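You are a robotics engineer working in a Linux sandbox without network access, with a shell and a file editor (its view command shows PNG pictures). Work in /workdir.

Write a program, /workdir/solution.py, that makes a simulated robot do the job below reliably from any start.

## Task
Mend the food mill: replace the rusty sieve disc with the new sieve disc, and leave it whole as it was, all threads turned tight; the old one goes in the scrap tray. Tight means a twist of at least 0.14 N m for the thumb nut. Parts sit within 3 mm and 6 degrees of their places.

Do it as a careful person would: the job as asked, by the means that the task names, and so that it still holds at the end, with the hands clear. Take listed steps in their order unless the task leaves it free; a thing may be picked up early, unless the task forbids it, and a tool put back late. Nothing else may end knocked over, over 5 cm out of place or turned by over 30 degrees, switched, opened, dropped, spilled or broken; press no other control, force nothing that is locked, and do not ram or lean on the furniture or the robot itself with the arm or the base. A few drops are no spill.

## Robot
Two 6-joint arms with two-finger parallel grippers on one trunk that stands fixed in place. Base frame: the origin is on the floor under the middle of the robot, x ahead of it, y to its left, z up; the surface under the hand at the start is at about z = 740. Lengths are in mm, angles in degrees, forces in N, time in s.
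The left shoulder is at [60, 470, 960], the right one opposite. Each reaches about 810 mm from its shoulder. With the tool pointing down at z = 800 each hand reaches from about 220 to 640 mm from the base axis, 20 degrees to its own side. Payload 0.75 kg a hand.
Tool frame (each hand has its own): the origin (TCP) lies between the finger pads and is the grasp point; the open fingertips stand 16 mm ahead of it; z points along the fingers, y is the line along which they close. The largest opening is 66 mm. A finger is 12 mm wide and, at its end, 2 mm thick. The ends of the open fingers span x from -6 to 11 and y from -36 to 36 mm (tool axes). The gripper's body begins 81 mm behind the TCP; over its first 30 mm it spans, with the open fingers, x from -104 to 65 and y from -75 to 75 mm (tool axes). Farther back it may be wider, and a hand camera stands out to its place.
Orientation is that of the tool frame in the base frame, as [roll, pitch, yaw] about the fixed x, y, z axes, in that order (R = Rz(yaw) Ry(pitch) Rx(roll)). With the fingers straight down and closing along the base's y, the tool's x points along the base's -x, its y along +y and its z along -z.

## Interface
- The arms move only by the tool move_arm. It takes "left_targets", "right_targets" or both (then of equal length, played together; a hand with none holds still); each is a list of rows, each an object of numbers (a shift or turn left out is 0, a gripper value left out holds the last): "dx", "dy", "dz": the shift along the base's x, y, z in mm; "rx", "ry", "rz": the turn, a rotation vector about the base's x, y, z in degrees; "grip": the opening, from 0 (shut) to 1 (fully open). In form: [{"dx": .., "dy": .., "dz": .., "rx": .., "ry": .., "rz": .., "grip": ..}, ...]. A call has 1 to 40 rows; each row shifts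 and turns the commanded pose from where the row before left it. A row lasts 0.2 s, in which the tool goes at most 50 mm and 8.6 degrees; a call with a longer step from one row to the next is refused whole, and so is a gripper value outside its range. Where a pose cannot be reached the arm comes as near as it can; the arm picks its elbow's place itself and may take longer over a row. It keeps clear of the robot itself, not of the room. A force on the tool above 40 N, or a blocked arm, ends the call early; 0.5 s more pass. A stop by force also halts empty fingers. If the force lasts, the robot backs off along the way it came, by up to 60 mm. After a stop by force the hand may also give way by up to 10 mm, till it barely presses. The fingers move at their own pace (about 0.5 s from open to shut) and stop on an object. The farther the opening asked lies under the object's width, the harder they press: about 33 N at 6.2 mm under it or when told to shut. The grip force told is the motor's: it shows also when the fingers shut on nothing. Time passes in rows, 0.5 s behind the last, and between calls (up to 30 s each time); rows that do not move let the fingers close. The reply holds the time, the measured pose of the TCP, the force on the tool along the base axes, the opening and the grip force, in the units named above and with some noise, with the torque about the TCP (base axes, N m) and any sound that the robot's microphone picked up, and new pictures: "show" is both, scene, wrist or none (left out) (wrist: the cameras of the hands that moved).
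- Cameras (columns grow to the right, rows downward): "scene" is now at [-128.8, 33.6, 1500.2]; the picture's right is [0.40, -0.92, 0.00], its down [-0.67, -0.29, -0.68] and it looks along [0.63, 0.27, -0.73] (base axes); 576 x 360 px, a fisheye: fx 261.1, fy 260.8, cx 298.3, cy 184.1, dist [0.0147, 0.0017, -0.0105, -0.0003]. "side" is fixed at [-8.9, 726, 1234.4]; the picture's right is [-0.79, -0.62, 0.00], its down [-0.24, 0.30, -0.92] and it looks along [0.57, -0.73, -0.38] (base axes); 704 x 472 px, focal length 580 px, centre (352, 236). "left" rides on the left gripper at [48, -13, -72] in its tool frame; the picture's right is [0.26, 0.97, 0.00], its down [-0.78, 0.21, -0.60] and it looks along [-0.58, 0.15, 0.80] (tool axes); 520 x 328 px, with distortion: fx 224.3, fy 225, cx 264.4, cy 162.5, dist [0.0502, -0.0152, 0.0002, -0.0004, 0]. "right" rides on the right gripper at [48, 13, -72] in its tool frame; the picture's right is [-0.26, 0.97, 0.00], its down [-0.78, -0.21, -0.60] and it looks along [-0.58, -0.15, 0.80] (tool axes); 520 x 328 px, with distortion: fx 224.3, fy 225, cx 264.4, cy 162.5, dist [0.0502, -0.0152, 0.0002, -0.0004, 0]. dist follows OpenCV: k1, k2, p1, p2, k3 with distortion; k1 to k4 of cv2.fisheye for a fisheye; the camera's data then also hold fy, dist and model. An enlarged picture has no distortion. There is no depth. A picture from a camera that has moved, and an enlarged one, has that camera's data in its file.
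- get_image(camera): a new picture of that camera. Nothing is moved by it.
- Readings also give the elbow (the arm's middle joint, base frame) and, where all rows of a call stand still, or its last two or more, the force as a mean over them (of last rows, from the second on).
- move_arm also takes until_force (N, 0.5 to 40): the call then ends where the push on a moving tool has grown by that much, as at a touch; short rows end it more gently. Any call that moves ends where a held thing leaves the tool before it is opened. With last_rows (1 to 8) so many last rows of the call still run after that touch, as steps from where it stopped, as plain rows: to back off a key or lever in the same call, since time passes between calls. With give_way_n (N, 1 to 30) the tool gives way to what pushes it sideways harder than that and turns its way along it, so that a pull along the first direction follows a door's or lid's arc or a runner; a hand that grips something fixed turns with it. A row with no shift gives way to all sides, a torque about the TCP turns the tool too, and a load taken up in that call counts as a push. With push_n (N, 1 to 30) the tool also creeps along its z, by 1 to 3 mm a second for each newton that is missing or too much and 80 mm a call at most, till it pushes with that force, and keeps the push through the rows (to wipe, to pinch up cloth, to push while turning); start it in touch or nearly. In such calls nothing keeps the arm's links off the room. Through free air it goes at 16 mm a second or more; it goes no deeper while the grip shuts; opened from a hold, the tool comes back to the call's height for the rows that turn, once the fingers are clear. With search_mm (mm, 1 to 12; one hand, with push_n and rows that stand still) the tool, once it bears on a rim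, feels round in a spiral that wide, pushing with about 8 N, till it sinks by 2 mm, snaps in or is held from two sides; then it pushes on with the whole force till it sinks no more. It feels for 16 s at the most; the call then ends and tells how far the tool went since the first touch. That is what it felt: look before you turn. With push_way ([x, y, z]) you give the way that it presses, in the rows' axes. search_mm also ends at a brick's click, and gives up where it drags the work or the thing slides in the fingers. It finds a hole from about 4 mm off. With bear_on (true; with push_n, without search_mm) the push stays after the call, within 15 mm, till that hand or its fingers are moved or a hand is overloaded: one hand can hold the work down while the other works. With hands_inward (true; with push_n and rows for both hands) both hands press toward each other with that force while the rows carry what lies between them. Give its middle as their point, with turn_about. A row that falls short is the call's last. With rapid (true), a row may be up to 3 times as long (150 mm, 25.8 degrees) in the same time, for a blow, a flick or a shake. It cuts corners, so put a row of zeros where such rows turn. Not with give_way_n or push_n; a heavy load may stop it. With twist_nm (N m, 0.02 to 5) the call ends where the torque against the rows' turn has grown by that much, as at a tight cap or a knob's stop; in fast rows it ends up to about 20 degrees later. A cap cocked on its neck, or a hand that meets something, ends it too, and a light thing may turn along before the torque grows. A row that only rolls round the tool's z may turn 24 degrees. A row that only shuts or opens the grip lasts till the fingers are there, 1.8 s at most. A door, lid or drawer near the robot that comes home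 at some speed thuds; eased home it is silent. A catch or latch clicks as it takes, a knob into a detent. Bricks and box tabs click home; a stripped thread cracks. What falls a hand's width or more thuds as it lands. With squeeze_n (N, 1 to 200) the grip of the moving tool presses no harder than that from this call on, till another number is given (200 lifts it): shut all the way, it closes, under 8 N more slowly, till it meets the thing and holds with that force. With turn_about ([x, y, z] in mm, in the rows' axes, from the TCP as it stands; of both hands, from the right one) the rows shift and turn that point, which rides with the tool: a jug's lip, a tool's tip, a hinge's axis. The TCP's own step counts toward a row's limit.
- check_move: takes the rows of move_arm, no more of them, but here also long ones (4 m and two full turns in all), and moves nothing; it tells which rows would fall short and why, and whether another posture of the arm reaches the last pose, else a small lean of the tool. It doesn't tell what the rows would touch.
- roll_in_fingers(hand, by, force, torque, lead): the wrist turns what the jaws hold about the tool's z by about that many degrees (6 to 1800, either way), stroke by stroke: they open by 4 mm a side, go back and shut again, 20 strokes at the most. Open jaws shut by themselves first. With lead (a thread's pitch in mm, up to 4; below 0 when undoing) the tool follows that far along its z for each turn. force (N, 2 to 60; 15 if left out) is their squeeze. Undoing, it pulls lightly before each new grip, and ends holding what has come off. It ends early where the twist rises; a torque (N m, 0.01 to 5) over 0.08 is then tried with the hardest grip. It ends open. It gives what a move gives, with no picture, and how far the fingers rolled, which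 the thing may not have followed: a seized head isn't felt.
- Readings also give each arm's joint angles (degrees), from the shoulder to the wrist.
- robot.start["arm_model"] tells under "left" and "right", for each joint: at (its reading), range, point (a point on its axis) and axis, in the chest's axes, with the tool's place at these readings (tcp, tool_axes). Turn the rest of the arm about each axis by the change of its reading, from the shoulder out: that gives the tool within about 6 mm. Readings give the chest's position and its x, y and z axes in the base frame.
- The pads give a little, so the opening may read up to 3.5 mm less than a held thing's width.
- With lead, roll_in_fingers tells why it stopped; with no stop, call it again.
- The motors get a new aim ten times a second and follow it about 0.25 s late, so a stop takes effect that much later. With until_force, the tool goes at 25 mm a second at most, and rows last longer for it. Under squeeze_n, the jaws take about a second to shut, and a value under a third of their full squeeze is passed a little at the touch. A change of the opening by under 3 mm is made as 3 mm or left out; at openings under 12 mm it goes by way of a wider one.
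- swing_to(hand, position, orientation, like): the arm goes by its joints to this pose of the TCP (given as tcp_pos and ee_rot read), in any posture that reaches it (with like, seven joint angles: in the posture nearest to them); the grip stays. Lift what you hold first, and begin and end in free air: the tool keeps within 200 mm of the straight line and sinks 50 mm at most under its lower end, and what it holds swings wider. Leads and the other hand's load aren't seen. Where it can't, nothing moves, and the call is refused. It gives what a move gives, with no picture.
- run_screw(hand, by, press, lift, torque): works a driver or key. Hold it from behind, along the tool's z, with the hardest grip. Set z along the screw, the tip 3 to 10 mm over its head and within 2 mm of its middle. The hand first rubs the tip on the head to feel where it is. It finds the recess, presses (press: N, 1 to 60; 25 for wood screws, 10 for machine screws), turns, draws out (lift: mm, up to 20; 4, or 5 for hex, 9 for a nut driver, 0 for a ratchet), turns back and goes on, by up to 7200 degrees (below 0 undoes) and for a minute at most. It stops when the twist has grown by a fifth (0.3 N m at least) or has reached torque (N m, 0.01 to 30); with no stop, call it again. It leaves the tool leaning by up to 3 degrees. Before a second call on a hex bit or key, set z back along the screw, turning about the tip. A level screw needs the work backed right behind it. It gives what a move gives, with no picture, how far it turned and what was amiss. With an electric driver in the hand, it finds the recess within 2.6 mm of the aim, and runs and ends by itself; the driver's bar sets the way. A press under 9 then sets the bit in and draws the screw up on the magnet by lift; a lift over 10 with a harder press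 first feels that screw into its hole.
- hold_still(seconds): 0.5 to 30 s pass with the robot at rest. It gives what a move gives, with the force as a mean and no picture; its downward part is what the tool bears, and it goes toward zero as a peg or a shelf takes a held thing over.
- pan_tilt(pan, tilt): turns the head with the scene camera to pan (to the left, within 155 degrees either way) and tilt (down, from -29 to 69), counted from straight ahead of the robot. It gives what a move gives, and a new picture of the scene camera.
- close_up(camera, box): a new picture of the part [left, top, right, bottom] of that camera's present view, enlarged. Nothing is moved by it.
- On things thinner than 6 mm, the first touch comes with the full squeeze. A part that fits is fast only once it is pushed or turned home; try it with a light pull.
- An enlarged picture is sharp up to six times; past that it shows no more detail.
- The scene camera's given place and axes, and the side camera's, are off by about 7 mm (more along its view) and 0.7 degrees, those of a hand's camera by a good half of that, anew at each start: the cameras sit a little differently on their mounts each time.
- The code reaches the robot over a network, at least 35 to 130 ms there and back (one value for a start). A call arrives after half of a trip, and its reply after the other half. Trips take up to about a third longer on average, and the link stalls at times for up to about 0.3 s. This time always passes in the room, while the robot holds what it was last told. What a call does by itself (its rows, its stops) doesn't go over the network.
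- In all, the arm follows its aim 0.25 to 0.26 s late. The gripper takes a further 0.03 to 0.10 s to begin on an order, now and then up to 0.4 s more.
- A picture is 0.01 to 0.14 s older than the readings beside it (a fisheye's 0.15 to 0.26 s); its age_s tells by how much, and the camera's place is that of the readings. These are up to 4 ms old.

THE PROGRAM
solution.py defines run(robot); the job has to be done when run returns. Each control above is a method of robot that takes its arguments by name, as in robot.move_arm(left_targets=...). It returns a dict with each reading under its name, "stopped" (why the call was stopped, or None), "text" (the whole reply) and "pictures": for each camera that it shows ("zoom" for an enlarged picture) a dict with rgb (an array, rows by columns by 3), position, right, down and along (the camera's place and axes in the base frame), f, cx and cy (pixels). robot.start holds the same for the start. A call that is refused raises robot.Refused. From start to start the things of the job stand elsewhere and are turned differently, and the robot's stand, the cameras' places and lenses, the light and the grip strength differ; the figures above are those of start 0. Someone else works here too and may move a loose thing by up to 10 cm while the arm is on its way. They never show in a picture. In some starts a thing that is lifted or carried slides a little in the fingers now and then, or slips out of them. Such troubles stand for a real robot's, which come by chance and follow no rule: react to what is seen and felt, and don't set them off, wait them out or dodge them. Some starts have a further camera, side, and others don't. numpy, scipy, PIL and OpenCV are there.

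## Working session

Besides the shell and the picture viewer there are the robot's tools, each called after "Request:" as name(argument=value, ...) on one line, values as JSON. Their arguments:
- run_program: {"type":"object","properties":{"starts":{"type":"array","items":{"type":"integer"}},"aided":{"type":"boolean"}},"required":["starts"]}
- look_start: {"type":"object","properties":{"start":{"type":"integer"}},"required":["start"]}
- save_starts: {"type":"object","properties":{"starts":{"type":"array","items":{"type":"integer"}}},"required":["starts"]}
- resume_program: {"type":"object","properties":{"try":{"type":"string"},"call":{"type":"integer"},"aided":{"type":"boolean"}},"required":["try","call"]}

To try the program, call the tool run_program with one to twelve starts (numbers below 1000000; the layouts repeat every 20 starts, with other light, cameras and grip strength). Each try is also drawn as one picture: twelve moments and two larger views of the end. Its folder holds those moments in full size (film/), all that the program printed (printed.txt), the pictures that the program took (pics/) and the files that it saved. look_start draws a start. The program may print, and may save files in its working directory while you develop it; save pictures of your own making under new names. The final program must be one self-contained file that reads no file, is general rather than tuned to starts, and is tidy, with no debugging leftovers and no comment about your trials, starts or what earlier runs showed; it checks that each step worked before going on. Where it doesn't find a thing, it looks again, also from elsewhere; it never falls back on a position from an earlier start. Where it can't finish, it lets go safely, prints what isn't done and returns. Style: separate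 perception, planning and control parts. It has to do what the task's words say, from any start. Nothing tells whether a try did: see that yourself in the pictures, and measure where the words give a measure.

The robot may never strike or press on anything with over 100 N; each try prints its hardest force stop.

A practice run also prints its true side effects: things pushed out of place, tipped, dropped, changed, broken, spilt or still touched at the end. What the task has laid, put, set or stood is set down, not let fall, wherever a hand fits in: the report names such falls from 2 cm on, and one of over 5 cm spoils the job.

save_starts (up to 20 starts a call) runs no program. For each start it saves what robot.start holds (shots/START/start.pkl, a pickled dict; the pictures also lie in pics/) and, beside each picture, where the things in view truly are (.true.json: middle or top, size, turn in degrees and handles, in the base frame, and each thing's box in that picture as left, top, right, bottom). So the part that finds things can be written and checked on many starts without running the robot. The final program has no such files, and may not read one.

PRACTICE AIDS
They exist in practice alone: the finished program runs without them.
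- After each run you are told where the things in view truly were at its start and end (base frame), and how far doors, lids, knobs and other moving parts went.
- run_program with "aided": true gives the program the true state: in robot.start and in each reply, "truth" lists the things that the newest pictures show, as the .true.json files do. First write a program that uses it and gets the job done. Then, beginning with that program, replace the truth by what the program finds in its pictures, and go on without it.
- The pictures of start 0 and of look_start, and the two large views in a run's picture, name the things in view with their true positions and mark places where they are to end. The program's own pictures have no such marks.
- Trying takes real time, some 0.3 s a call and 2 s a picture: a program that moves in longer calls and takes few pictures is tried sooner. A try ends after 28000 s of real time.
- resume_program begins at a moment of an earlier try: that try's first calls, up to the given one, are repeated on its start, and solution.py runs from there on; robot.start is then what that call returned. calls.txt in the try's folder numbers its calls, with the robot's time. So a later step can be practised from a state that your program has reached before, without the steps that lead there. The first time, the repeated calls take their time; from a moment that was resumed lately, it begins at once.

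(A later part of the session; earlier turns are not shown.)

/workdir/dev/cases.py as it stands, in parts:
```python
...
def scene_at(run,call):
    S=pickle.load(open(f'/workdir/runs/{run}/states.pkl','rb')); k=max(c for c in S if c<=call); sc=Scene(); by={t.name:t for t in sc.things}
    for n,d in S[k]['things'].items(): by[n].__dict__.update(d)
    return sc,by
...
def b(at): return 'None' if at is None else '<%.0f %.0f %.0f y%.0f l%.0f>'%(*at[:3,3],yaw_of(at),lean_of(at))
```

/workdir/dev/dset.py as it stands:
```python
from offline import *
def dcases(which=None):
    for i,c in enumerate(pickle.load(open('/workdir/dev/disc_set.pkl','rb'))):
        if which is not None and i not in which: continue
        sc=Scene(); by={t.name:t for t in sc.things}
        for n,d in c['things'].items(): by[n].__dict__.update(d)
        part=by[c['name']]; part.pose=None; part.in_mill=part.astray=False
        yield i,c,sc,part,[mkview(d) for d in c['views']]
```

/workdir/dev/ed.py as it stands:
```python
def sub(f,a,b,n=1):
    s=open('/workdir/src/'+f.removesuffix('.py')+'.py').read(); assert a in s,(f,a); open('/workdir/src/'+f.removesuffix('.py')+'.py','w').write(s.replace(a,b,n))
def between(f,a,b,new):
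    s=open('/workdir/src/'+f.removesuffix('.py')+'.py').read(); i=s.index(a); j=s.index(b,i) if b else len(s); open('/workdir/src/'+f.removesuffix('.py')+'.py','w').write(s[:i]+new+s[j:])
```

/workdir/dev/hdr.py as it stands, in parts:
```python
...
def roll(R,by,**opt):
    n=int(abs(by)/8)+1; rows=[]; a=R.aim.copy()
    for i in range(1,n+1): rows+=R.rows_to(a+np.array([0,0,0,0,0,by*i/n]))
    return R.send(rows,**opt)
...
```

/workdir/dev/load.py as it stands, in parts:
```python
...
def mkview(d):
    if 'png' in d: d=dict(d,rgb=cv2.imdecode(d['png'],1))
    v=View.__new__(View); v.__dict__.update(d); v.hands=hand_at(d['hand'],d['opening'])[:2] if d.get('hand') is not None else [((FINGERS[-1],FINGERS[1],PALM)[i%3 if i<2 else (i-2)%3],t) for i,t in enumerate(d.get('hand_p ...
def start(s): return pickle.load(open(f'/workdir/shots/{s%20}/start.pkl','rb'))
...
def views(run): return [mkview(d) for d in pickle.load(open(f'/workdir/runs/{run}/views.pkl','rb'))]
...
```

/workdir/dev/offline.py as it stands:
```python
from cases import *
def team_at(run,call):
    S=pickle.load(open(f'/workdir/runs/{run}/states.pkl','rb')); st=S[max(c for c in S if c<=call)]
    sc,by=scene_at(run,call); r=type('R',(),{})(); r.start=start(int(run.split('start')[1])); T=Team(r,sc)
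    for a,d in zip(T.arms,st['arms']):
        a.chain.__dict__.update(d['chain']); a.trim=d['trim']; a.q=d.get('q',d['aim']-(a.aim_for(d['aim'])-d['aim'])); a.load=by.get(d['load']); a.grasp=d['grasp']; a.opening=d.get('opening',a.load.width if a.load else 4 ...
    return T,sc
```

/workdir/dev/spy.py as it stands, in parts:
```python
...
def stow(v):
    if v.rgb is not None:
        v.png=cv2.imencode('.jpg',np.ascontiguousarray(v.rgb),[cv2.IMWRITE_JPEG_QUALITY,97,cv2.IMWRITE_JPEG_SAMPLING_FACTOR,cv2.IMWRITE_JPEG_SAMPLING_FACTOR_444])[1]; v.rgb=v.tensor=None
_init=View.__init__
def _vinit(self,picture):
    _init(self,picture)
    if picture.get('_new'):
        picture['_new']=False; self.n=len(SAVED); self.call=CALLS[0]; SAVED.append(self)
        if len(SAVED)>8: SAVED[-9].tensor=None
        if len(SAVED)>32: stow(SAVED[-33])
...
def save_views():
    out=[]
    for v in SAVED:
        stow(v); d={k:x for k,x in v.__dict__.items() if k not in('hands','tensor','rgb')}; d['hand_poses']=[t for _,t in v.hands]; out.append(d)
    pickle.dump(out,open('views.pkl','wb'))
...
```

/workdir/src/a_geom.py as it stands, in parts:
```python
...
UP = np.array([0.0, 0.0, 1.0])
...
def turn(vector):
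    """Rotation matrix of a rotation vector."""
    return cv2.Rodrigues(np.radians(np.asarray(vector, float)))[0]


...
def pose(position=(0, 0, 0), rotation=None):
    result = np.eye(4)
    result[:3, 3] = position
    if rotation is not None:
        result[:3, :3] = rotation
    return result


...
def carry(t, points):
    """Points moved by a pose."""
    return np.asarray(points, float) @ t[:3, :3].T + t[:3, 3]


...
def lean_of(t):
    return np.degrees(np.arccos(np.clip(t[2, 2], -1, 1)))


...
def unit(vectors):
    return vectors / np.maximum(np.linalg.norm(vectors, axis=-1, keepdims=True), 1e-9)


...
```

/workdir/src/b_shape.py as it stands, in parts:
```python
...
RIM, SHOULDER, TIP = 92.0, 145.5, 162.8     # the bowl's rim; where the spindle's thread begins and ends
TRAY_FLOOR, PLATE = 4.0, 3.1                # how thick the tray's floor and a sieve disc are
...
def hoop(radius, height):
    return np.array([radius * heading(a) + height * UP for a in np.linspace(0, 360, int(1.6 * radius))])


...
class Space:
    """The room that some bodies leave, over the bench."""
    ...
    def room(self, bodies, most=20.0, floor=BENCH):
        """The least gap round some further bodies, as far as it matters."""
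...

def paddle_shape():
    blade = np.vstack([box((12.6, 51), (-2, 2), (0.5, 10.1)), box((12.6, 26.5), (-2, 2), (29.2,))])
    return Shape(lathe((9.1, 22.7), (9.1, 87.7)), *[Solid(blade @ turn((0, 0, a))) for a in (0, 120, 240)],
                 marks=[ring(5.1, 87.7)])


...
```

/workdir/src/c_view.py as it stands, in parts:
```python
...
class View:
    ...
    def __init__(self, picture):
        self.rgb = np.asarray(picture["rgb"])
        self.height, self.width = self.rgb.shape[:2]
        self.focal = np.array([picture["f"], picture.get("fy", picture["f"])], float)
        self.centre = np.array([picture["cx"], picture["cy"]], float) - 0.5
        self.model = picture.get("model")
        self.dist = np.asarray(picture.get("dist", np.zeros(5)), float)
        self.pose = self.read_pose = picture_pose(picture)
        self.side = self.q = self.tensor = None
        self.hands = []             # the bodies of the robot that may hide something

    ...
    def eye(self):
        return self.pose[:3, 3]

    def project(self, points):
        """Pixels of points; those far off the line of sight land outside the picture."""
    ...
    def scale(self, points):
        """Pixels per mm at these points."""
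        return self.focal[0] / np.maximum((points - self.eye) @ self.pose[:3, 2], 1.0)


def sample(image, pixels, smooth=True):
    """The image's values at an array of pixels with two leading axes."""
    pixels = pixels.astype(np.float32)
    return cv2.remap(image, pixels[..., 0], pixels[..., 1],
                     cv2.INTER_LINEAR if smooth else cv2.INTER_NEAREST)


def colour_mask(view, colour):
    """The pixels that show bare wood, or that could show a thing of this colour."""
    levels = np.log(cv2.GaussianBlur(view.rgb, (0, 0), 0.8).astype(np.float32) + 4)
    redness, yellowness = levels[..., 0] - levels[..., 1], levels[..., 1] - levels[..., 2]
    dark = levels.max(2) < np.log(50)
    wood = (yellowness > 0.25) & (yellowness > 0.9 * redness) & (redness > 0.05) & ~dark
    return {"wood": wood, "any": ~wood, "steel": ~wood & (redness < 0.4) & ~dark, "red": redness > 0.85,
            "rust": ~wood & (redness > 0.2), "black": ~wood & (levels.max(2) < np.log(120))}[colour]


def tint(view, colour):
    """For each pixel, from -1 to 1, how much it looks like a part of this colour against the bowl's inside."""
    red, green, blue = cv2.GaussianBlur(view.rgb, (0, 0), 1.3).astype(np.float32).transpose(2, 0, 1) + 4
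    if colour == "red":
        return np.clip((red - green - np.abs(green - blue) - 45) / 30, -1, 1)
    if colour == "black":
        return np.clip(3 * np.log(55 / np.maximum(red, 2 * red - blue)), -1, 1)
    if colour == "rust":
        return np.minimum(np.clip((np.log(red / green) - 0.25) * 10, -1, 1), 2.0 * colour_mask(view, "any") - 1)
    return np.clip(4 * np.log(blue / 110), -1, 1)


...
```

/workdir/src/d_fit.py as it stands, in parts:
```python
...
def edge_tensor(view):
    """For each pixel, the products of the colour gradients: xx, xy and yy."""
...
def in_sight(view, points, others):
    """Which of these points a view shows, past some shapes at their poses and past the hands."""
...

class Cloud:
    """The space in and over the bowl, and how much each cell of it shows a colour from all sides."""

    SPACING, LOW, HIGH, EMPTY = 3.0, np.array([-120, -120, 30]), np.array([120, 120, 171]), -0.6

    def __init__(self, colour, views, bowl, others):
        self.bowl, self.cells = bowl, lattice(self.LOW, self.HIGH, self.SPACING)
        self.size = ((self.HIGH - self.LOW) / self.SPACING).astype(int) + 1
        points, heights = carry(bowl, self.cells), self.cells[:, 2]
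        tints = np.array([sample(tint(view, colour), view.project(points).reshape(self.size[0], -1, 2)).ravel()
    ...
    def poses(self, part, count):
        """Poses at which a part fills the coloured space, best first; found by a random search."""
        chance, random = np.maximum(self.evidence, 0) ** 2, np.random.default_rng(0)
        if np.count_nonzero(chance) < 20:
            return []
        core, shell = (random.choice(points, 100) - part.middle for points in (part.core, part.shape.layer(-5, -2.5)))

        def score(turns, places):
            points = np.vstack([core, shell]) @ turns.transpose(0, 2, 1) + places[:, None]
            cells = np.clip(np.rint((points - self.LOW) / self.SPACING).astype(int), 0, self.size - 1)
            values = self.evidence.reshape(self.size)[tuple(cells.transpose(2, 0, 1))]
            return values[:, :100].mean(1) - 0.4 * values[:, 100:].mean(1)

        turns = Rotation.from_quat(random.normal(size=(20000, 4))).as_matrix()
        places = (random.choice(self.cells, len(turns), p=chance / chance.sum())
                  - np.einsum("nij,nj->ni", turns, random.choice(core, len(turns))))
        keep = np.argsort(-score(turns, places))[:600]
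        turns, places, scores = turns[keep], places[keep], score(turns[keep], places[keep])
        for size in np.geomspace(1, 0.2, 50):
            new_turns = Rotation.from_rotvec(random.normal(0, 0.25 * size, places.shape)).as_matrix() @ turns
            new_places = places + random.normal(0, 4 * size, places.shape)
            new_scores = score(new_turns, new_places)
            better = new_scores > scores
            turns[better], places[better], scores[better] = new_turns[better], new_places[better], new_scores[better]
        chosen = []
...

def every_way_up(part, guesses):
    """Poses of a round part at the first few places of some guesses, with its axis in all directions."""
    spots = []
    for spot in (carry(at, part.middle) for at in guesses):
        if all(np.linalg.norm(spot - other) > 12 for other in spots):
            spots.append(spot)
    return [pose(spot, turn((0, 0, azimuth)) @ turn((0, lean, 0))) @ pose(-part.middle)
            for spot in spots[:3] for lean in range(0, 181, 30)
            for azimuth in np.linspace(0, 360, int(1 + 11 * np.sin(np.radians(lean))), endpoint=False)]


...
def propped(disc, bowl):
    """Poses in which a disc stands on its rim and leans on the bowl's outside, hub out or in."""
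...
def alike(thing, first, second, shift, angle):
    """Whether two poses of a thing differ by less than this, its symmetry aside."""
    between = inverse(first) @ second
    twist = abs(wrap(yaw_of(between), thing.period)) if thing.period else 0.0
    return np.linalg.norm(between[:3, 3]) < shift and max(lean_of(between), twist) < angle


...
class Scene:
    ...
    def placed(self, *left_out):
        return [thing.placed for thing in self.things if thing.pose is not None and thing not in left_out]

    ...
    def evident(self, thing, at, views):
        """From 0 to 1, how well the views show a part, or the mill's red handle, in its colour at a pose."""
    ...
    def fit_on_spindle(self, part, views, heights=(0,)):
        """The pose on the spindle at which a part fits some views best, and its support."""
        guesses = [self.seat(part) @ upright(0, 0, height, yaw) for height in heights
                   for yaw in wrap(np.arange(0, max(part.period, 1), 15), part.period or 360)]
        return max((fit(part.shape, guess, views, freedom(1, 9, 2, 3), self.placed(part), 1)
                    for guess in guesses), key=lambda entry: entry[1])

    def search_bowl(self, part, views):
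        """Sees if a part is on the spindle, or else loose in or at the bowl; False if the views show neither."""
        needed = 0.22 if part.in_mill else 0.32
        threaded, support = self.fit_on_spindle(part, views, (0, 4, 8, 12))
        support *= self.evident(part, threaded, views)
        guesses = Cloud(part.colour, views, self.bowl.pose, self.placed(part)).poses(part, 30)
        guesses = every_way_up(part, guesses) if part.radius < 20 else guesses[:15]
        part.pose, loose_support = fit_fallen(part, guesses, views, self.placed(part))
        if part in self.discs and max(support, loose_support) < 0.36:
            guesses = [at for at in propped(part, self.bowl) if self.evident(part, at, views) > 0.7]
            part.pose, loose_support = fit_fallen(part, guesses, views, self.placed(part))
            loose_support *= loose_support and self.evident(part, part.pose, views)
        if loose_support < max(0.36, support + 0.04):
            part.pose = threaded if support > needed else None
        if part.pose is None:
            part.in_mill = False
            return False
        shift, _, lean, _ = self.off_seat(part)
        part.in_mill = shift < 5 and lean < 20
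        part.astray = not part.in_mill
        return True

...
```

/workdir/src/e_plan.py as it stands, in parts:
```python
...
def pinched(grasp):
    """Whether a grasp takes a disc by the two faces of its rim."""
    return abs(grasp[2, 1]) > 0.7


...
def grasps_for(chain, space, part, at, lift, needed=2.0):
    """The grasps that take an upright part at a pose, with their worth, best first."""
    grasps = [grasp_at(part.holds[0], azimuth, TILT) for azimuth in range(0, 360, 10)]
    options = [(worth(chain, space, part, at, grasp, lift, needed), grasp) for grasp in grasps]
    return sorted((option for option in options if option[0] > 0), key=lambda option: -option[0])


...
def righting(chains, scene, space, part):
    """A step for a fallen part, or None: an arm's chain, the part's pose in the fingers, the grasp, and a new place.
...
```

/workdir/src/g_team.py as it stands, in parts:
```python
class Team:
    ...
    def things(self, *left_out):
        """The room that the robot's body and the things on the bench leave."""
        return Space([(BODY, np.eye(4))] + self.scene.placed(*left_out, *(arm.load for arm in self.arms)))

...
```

```bash
cd /workdir/dev; cp -r ../src ../src_bak_055; cat > e1.py <<'E'
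from ed import *
sub('d_fit','''class Cloud:
''','''def random_search(part, score, turns, places, count):
    """Distinct poses of a part that score best, climbed to from random turns and places of its middle."""
    random = np.random.default_rng(0)
    scores = np.concatenate([score(turns[i:i + 10000], places[i:i + 10000]) for i in range(0, len(turns), 10000)])
    keep = np.argsort(-scores)[:600]
    turns, places, scores = turns[keep], places[keep], scores[keep]
    for size in np.geomspace(1, 0.2, 50):
        new_turns = Rotation.from_rotvec(random.normal(0, 0.25 * size, places.shape)).as_matrix() @ turns
        new_places = places + random.normal(0, 4 * size, places.shape)
        new_scores = score(new_turns, new_places)
        better = new_scores > scores
        turns[better], places[better], scores[better] = new_turns[better], new_places[better], new_scores[better]
    chosen = []
    for i in np.argsort(-scores):
        at = pose(places[i], turns[i]) @ pose(-part.middle)
        if len(chosen) < count and not any(alike(part, at, other, 8, 20) for other in chosen):
            chosen.append(at)
    return chosen


class Cloud:
''')
sub('d_fit','best first; found by a random search."""','best first."""')
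between('d_fit','        keep = np.argsort(-score(turns, places))[:600]','def every_way_up','''        return [self.bowl @ at for at in random_search(part, score, turns, places, count)]


def edge_flow(view, bowl):
    """The edges of a picture, but for the bowl's circles, spread out: their direction as a doubled angle."""
    xx, xy, yy = cv2.GaussianBlur(edge_tensor(view), (0, 0), 1.5).transpose(2, 0, 1)
    flow = np.dstack([xx - yy, 2 * xy]) / (xx + yy + 0.0004)[..., None]
    for circle in (carry(bowl, hoop(48, 33)), carry(bowl, hoop(86, RIM))):
        cv2.polylines(flow, [view.project(circle).astype(np.int32)], True, (0, 0), int(16 * view.scale(circle).mean()))
    return sum(cv2.GaussianBlur(flow, (0, 0), blur) for blur in (1, 4)) / 2


def disc_poses(disc, views, bowl, count):
    """Poses in and round the bowl at which a disc's rim lies on edges and frames no wood, either way up."""
    rim, face = hoop(disc.radius, PLATE / 2)[:-1:3] - disc.middle, FACE[::12] - disc.middle
    maps = [(view, edge_flow(view, bowl), colour_mask(view, "wood").astype(np.float32)) for view in views]

    def score(turns, places):
        rims, faces = (points @ turns.transpose(0, 2, 1) + places[:, None] for points in (rim, face))
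        total = 0.0
        for view, flow, wood in maps:
            pixels = view.project(rims)
            x, y = unit(np.roll(pixels, 1, 1) - np.roll(pixels, -1, 1)).transpose(2, 0, 1)
            along = np.maximum((sample(flow, pixels) * np.dstack([y * y - x * x, -2 * x * y])).sum(2), 0)
            facing = np.abs((unit(view.eye - places) * turns[:, :, 2]).sum(1))
            total += (0.7 + 0.3 * facing) * along.mean(1) - 0.6 * sample(wood, view.project(faces)).mean(1)
        return total

    random = np.random.default_rng(0)
    turns = Rotation.from_quat(random.normal(size=(80000, 4))).as_matrix()
    places = carry(bowl, random.uniform((-135, -135, 35), (135, 135, 110), (len(turns), 3)))
    flip = pose(PLATE * UP, turn((180, 0, 0)))
    return [at @ way for at in random_search(disc, score, turns, places, count) for way in (np.eye(4), flip)]


def faces_shown(at, views, others):
    """From 0 to 1, how well some close views show a disc at a pose: holes in its top, and a plain underside."""
    points, agreed, shown = carry(at, FACE), 0.0, 0.05
    for view in views:
        window = np.ones((2 * int(2 * view.scale(at[:3, 3])) + 3,) * 2)
        red = cv2.GaussianBlur(np.log(view.rgb[..., 0].astype(np.float32) + 20), (0, 0), 0.6)
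        holes = cv2.dilate(cv2.morphologyEx(red, cv2.MORPH_BLACKHAT, window), window) > 0.17
        facing = unit(view.eye - at[:3, 3]) @ at[:3, 2]
        agrees = ((holes == (facing > 0)) & colour_mask(view, "any")).astype(np.uint8)
        weights = abs(facing) * in_sight(view, points, others)
        agreed += (sample(agrees, view.project(points)[None], False)[0] * weights).mean()
        shown += weights.mean()
    return np.clip((agreed / shown - 0.5) / 0.25, 0, 1)


''')
between('d_fit','    def search_bowl','        if loose_support < max','''    def search_bowl(self, part, views):
        """Sees if a part is on the spindle, or else loose in or at the bowl; False if the views show neither."""
        needed, others = 0.22 if part.in_mill else 0.32, self.placed(part)
        threaded, support = self.fit_on_spindle(part, views, (0, 4, 8, 12))
        support *= self.evident(part, threaded, views)
        if part in self.discs:
            support *= faces_shown(threaded, views, others)
            guesses = [at for at in disc_poses(part, views, self.bowl.pose, 40)
                       if faces_shown(at, views, others) > 0.5 and self.evident(part, at, views) > 0.5]
            part.pose, loose_support = fit_fallen(part, guesses[:12], views, others)
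            loose_support *= loose_support and faces_shown(part.pose, views, others)
        else:
            guesses = Cloud(part.colour, views, self.bowl.pose, others).poses(part, 30)
            guesses = every_way_up(part, guesses) if part.radius < 20 else guesses[:15]
            part.pose, loose_support = fit_fallen(part, guesses, views, others)
''')
sub('b_shape','''def paddle_shape''','''FACE = np.vstack([hoop(radius, PLATE / 2) for radius in (22, 30, 38, 45)])      # points on a disc's sieve


def paddle_shape''')
E
python e1.py; cat > t_disc5.py <<'E'
from dset import *
import sys
_f=fit_fallen
def fit_fallen(p,g,v,o):
    r=_f(p,g,v,o); print('   guesses',len(g),b(r[0]),'s%.2f'%r[1],'' if r[0] is None else 'f%.2f'%faces_shown(r[0],v,o),end=' '); return r
poses={}
for i,c,sc,part,V in dcases(eval(sys.argv[1])):
    t0=time.time(); print(i,part.name,c['truth'],end=''); r=sc.search_bowl(part,V)
    print('=>',r,'' if not r else (mid(part,part.pose).round(),'l%.0f'%lean_of(part.pose),'on'*int(part.in_mill)),'%.0fs'%(time.time()-t0)); poses[i]=part.pose
if sys.argv[1]=='None': pickle.dump(poses,open('disc_poses.pkl','wb'))
E
python t_disc5.py None
```

```text
0 rusty disc ((450, -77, 820), -162.0, 106.0)=> True (array([446., -72., 821.]), 'l105', '') 13s
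1 rusty disc ((352, -33, 786), -107.0, 0.0)=> True (array([361., -42., 785.]), 'l0', 'on') 16s
2 rusty disc ((307, 101, 753), -145.0, 180.0)=> False  8s
3 rusty disc ((373, -146, 786), -62.0, 0.0)=> True (array([ 370., -148.,  785.]), 'l1', 'on') 15s
4 rusty disc ((369, -160, 786), -86.0, 0.0)=> True (array([ 372., -167.,  785.]), 'l0', 'on') 14s
5 new disc ((378, -144, 793), -178.0, 73.0)=> False  13s
6 new disc ((500, -159, 753), 13.0, 0.0)=> False  12s
7 rusty disc ((231, -8, 753), -119.0, 0.0)=> False  10s
8 new disc ((521, -224, 753), 148.0, 180.0)=> True (array([622., -94., 796.]), 'l72', '') 11s
9 new disc ((527, -161, 856), 45.0, 0.0)=> True (array([ 524., -156.,  855.]), 'l2', '') 12s
10 rusty disc ((403, 21, 753), -109.0, 180.0)=> True (array([392.,  31., 753.]), 'l180', '') 11s
11 rusty disc ((429, 197, 770), -14.0, 20.0)=> False  9s
12 new disc ((387, -64, 818), 0, None)=> True (array([370., -50., 817.]), 'l103', '') 13s
13 rusty disc ((396, 123, 753), -26.0, 0.0)=> False  9s
14 new disc ((433, -190, 845), -28.0, 0.0)=> True (array([ 428., -182.,  845.]), 'l1', '') 14s
15 rusty disc ((417, -74, 805), -60.0, 133.0)=> True (array([415., -77., 805.]), 'l132', '') 14s
16 new disc ((385, -147, 818), 66.0, 43.0)=> True (array([ 382., -150.,  818.]), 'l43', '') 14s
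17 rusty disc ((414, -44, 753), -134.0, 0.0)=> False  9s
18 new disc ((441, -255, 753), 62.0, 180.0)=> True (array([ 439., -246.,  768.]), 'l161', '') 10s
19 rusty disc ((305, 51, 753), 116.0, 180.0)=> True (array([304.,  47., 776.]), 'l120', '') 10s
20 rusty disc ((491, 22, 793), 0, None)=> False  9s
```

```bash
cd /workdir/dev; cat > t_disc6.py <<'E'
from dset import *
import sys
for i,c,sc,part,V in dcases(eval(sys.argv[1])):
    others=sc.placed(part); print(i,c['truth']); sp=Space([sc.bowl.placed])
    t0=time.time(); G=disc_poses(part,V,sc.bowl.pose,40); t1=time.time()
    for k,at in enumerate(G+propped(part,sc.bowl)):
        f,e=faces_shown(at,V,others),sc.evident(part,at,V); d=np.linalg.norm(mid(part,at)-c['truth'][0])
        if d<22 or (f>.5 and e>.5): print('   ',k,mid(part,at).round(),'l%.0f d%.0f f%.2f e%.2f r%.1f'%(lean_of(at),d,f,e,sp.room([(part.shape,at)],20,0)))
    print(t1-t0,time.time()-t1)
E
python t_disc6.py [5,8,20]
```

```text
5 ((378, -144, 793), -178.0, 73.0)
    1 [388. -61. 811.] l36 d85 f1.00 e0.57 r-1.5
    3 [397. -76. 797.] l61 d71 f1.00 e0.73 r-1.5
    5 [395. -67. 820.] l51 d83 f0.81 e1.00 r-1.5
    6 [391. -63. 809.] l37 d84 f0.98 e0.54 r-1.5
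    8 [401. -73. 792.] l62 d74 f1.00 e0.73 r-1.8
    11 [397. -70. 811.] l54 d79 f0.89 e1.00 r-1.5
    12 [400. -73. 807.] l59 d76 f0.92 e1.00 r-1.5
    15 [395. -66. 830.] l51 d88 f0.64 e1.00 r-1.5
    33 [384. -69. 826.] l51 d82 f0.88 e0.90 r-1.5
    37 [389. -80. 808.] l53 d67 f0.90 e0.71 r-1.5
    38 [390. -62. 822.] l43 d88 f0.89 e1.00 r-1.5
    44 [392. -78. 804.] l54 d68 f1.00 e0.69 r-1.5
    54 [393. -74. 827.] l55 d79 f0.57 e1.00 r-1.5
    56 [381. -72. 822.] l51 d78 f0.91 e0.58 r-1.5
    62 [390. -62. 835.] l49 d93 f0.76 e1.00 r-1.4
    89 [ 362. -138.  787.] l108 d18 f0.00 e1.00 r-0.5
    90 [ 378. -156.  795.] l72 d12 f0.93 e1.00 r0.4
    91 [ 375. -134.  787.] l108 d12 f0.00 e1.00 r0.5
    92 [ 394. -153.  795.] l72 d18 f0.91 e1.00 r0.4
    93 [ 388. -132.  787.] l108 d17 f0.00 e1.00 r0.4
2.4836268424987793 23.107846975326538
8 ((521, -224, 753), 148.0, 180.0)
    6 [ 503. -106.  809.] l133 d132 f0.81 e1.00 r-1.5
    30 [625. -93. 788.] l73 d171 f0.90 e1.00 r20.0
    39 [509. -98. 796.] l131 d134 f0.67 e1.00 r-1.5
    49 [624. -95. 790.] l74 d169 f0.81 e1.00 r20.0
    61 [493. -38. 796.] l124 d193 f0.56 e1.00 r-1.5
    72 [488. -67. 819.] l125 d173 f0.56 e1.00 r-1.5
    74 [504. -38. 786.] l125 d189 f0.67 e1.00 r-9.0
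    77 [488. -73. 829.] l130 d172 f1.00 e1.00 r-1.5
2.5112926959991455 23.38012719154358
20 ((491, 22, 793), 0, None)
    0 [494.  16. 791.] l77 d7 f0.65 e1.00 r-0.3
    1 [472.  19. 785.] l103 d21 f0.00 e1.00 r-0.3
    2 [487.  40. 773.] l65 d27 f0.78 e1.00 r-0.7
    4 [499.  22. 784.] l76 d12 f0.49 e1.00 r2.7
    5 [476.  25. 778.] l104 d21 f0.00 e1.00 r2.7
    6 [490.   6. 797.] l78 d16 f0.47 e1.00 r-1.5
    17 [483.  32. 792.] l79 d13 f0.24 e1.00 r-1.5
    29 [477.  14. 790.] l80 d17 f0.10 e1.00 r-1.4
    31 [490.   7. 804.] l72 d18 f0.44 e1.00 r-1.5
    36 [478.  26. 807.] l86 d19 f0.00 e1.00 r-1.5
    40 [496.   5. 793.] l74 d17 f0.40 e1.00 r-1.0
    49 [483.  40. 799.] l81 d20 f0.19 e1.00 r-1.5
    59 [490.  26. 801.] l75 d9 f0.33 e1.00 r-1.2
    60 [470.  19. 797.] l107 d21 f0.00 e1.00 r-1.5
    61 [493.  16. 804.] l73 d12 f0.46 e1.00 r-1.5
    76 [490.  24. 774.] l59 d19 f0.53 e1.00 r0.1
    78 [482.  30. 791.] l78 d12 f0.30 e1.00 r-1.3
    120 [503.  24. 795.] l72 d12 f0.00 e1.00 r-0.8
2.5050530433654785 23.105602741241455
```

```bash
cd /workdir/dev; cat > e1.py <<'E'
from ed import *
between('d_fit','    def search_bowl','        if loose_support < max','''    def fit_lodged(self, disc, views):
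        """The pose in or against the bowl at which a disc fits some views best, and its support."""
        def likely(at):
            return (bowl.room([(disc.shape, at)], 6, 0) < 5 and faces_shown(at, views, others) > 0.5
                    and self.evident(disc, at, views) > 0.5)

        bowl, others = Space([self.bowl.placed]), self.placed(disc)
        guesses = [*itertools.islice(filter(likely, disc_poses(disc, views, self.bowl.pose, 40)), 12),
                   *filter(likely, propped(disc, self.bowl))]
        at, support = fit_fallen(disc, guesses, views, others)
        return at, support and support * likely(at)

    def search_bowl(self, part, views):
        """Sees if a part is on the spindle, or else loose in or at the bowl; False if the views show neither."""
        needed, others = 0.22 if part.in_mill else 0.32, self.placed(part)
        threaded, support = self.fit_on_spindle(part, views, (0, 4, 8, 12))
        support *= self.evident(part, threaded, views)
        if part in self.discs:
            support *= faces_shown(threaded, views, others)
            part.pose, loose_support = self.fit_lodged(part, views)
        else:
            guesses = Cloud(part.colour, views, self.bowl.pose, others).poses(part, 30)
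            guesses = every_way_up(part, guesses) if part.radius < 20 else guesses[:15]
            part.pose, loose_support = fit_fallen(part, guesses, views, others)
''')
s=open('/workdir/src/d_fit.py').read(); i=s.index("        if part in self.discs and max(support, loose_support) < 0.36:") if "if part in self.discs and max" in s else -1; print(i)
between('c_view','def colour_mask','def tint','''def colour_mask(view, colour):
    """The pixels that show bare wood, or that could show a thing of this colour."""
    if view.masks is None:
        levels = np.log(cv2.GaussianBlur(view.rgb, (0, 0), 0.8).astype(np.float32) + 4)
        redness, yellowness = levels[..., 0] - levels[..., 1], levels[..., 1] - levels[..., 2]
        dark = levels.max(2) < np.log(50)
        wood = (yellowness > 0.25) & (yellowness > 0.9 * redness) & (redness > 0.05) & ~dark
        view.masks = {"wood": wood, "any": ~wood, "steel": ~wood & (redness < 0.4) & ~dark, "red": redness > 0.85,
                      "rust": ~wood & (redness > 0.2), "black": ~wood & (levels.max(2) < np.log(120))}
    return view.masks[colour]


''')
sub('c_view','self.side = self.q = self.tensor = None','self.side = self.q = self.tensor = self.masks = None')
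sub('c_view','''    if colour == "rust":
        return np.minimum(np.clip((np.log(red / green) - 0.25) * 10, -1, 1), 2.0 * colour_mask(view, "any") - 1)
''','')
E
python e1.py; sed -i 's/v.tensor=None; return v/v.tensor=v.masks=None; return v/' load.py; sed -i "s/v.rgb=v.tensor=None/v.rgb=v.tensor=v.masks=None/; s/SAVED\[-9\].tensor=None/SAVED[-9].tensor=SAVED[-9].masks=None/; s/not in('hands','tensor','rgb')/not in('hands','tensor','rgb','masks')/" spy.py; sed -n '/def search_bowl/,/def off_seat/p' ../src/d_fit.py; (python t_disc5.py "range(0,21,2)" > /tmp/a.txt &  python t_disc5.py "range(1,21,2)" > /tmp/b.txt; wait); sort -n /tmp/a.txt /tmp/b.txt
```

```text
-1
    def search_bowl(self, part, views):
        """Sees if a part is on the spindle, or else loose in or at the bowl; False if the views show neither."""
        needed, others = 0.22 if part.in_mill else 0.32, self.placed(part)
        threaded, support = self.fit_on_spindle(part, views, (0, 4, 8, 12))
        support *= self.evident(part, threaded, views)
        if part in self.discs:
            support *= faces_shown(threaded, views, others)
            part.pose, loose_support = self.fit_lodged(part, views)
        else:
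            guesses = Cloud(part.colour, views, self.bowl.pose, others).poses(part, 30)
            guesses = every_way_up(part, guesses) if part.radius < 20 else guesses[:15]
            part.pose, loose_support = fit_fallen(part, guesses, views, others)
        if loose_support < max(0.36, support + 0.04):
            part.pose = threaded if support > needed else None
        if part.pose is None:
            part.in_mill = False
            return False
        shift, _, lean, _ = self.off_seat(part)
        part.in_mill = shift < 5 and lean < 20
        part.astray = not part.in_mill
        return True

    def off_seat(self, part):
0 rusty disc ((450, -77, 820), -162.0, 106.0)=> True (array([446., -72., 821.]), 'l105', '') 9s
1 rusty disc ((352, -33, 786), -107.0, 0.0)=> True (array([361., -42., 785.]), 'l0', 'on') 11s
2 rusty disc ((307, 101, 753), -145.0, 180.0)=> False  7s
3 rusty disc ((373, -146, 786), -62.0, 0.0)=> True (array([ 370., -148.,  785.]), 'l1', 'on') 11s
4 rusty disc ((369, -160, 786), -86.0, 0.0)=> True (array([ 372., -167.,  785.]), 'l0', 'on') 10s
5 new disc ((378, -144, 793), -178.0, 73.0)=> True (array([ 385., -153.,  792.]), 'l74', '') 11s
6 new disc ((500, -159, 753), 13.0, 0.0)=> False  10s
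7 rusty disc ((231, -8, 753), -119.0, 0.0)=> False  6s
8 new disc ((521, -224, 753), 148.0, 180.0)=> False  9s
9 new disc ((527, -161, 856), 45.0, 0.0)=> True (array([ 524., -156.,  855.]), 'l2', '') 10s
10 rusty disc ((403, 21, 753), -109.0, 180.0)=> False  6s
11 rusty disc ((429, 197, 770), -14.0, 20.0)=> False  6s
12 new disc ((387, -64, 818), 0, None)=> True (array([370., -50., 817.]), 'l103', '') 10s
13 rusty disc ((396, 123, 753), -26.0, 0.0)=> False  7s
14 new disc ((433, -190, 845), -28.0, 0.0)=> True (array([ 428., -182.,  845.]), 'l1', '') 8s
15 rusty disc ((417, -74, 805), -60.0, 133.0)=> True (array([415., -77., 805.]), 'l132', '') 7s
16 new disc ((385, -147, 818), 66.0, 43.0)=> True (array([ 382., -150.,  818.]), 'l43', '') 11s
17 rusty disc ((414, -44, 753), -134.0, 0.0)=> False  7s
18 new disc ((441, -255, 753), 62.0, 180.0)=> False  4s
19 rusty disc ((305, 51, 753), 116.0, 180.0)=> False  6s
20 rusty disc ((491, 22, 793), 0, None)=> True (array([494.,  15., 794.]), 'l76', '') 6s
```

```bash
cd /workdir/dev; cat > t_disc7.py <<'E'
from dset import *
import sys
P={}
for i,c,sc,part,V in dcases([0,5,9,12,14,15,16,20]):
    sc.search_bowl(part,V); P[i]=part.pose
pickle.dump(P,open('disc_poses.pkl','wb'))
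E
python t_disc7.py & cat > t_disc8.py <<'E'
from offline import *
for s in range(100,108):
    run='050_start%d'%s; V=views(run); S=pickle.load(open(f'/workdir/runs/{run}/states.pkl','rb')) if os.path.exists(f'/workdir/runs/{run}/states.pkl') else None
E
ls ../runs/050_start100 ../runs/048_* | head -30; wait
```

```text
../runs/048_start72:
calls.txt
film
film.png
log.txt
pics
printed.txt
solution.py
states.pkl
views.pkl

../runs/048_start73:
calls.txt
film
film.png
log.txt
pics
printed.txt
solution.py
states.pkl
views.pkl

../runs/048_start74:
calls.txt
film
film.png
log.txt
pics
printed.txt
solution.py
```

```bash
cd /workdir/dev; cat > t_disc8.py <<'E'
from offline import *
for f in sorted(glob.glob('/workdir/runs/04[6-8]_*/log.txt')):
    run=f.split('/')[3]; L=open(f).read(); raw={d['n']:d for d in pickle.load(open(f'/workdir/runs/{run}/views.pkl','rb'))}
    S=pickle.load(open(f'/workdir/runs/{run}/states.pkl','rb')); out=[]
    for m in re.finditer(r' *(\d+) +identify\(food mill, \[(.*?)\]',L):
        call=int(m[1]); later=[c for c in S if c>=call]
        if not later: continue
        sc,by=scene_at(run,min(later)); V=[mkview(raw[int(x[1:])]) for x in m[2].split(',') if x]
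        for d in sc.discs:
            if d.in_mill: out.append('%s %.2f/%.2f'%(d.name[:3],faces_shown(d.pose,V,sc.placed(d)),sc.evident(d,d.pose,V)))
    print(run,*out)
E
python t_disc8.py > /tmp/a.txt & cat > t_disc9.py <<'E'
from dset import *
import sys
P=pickle.load(open('disc_poses.pkl','rb'))
for i,c,sc,part,V in dcases(eval(sys.argv[1])):
    T,sc2=team_at(c['run'],c['call']); by={t.name:t for t in sc2.things}; part=by[part.name]; sc2.bowl.pose=sc.bowl.pose
    if i in P: part.pose,part.astray=P[i],True
    else:
        Tn,scn=team_at(c['run'],c['call']+45); part.pose={t.name:t for t in scn.things}[part.name].pose; part.astray=False
    part.in_mill=False
    for a in T.arms: a.load=None
    t0=time.time(); r=righting([a.chain for a in T.arms],sc2,T.things(part),part)
    print(i,c['run'],b(part.pose),'=>',None if not r else (r[0].shoulder[1],'pinch' if pinched(r[2]) else 'hub',b(r[1]@r[2]),b(r[3])),'%.0fs'%(time.time()-t0),flush=True)
E
python t_disc9.py [0,5,9,12,14,15,16,20,10,19]; wait; cat /tmp/a.txt
```

```text
0 049_start80 <435 -67 824 y-114 l105> => (np.float64(-469.8), 'pinch', '<436 -97 870 y-123 l146>', '<298 -80 768 y-61 l32>') 1s
5 052_start1 <384 -141 789 y-82 l74> => (np.float64(-470.1), 'hub', '<386 -159 802 y96 l158>', '<398 -240 740 y-26 l0>') 1s
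9 054_start20 <524 -156 842 y-0 l2> => (np.float64(-470.1), 'hub', '<523 -157 867 y-140 l166>', '<578 -260 740 y-18 l0>') 3s
10 054_start22 <392 31 766 y180 l180> => None 2s
12 054_start24 <375 -62 820 y41 l103> => (np.float64(-470.0), 'pinch', '<344 -64 866 y-147 l145>', '<458 -280 768 y-94 l32>') 1s
14 054_start30 <428 -182 831 y-123 l1> => (np.float64(-469.9), 'hub', '<428 -182 857 y-143 l179>', '<518 -460 740 y1 l0>') 4s
15 054_start31 <409 -84 813 y60 l132> => None 1s
16 054_start31 <382 -159 808 y123 l43> => (np.float64(-470.0759624009615), 'hub', '<382 -150 829 y-94 l171>', '<498 -420 740 y-23 l0>') 1s
19 054_start33 <305 49 766 y180 l180> => None 3s
20 054_start34 <481 17 791 y-89 l76> => (np.float64(470.1), 'pinch', '<473 35 842 y-102 l159>', '<318 100 768 y65 l32>') 1sTraceback (most recent call last):
  File "/workdir/dev/t_disc8.py", line 4, in <module>
    S=pickle.load(open(f'/workdir/runs/{run}/states.pkl','rb')); out=[]
                  ~~~~^^^^^^^^^^^^^^^^^^^^^^^^^^^^^^^^^^^^^^^^
FileNotFoundError: [Errno 2] No such file or directory: '/workdir/runs/046_start41/states.pkl'
```

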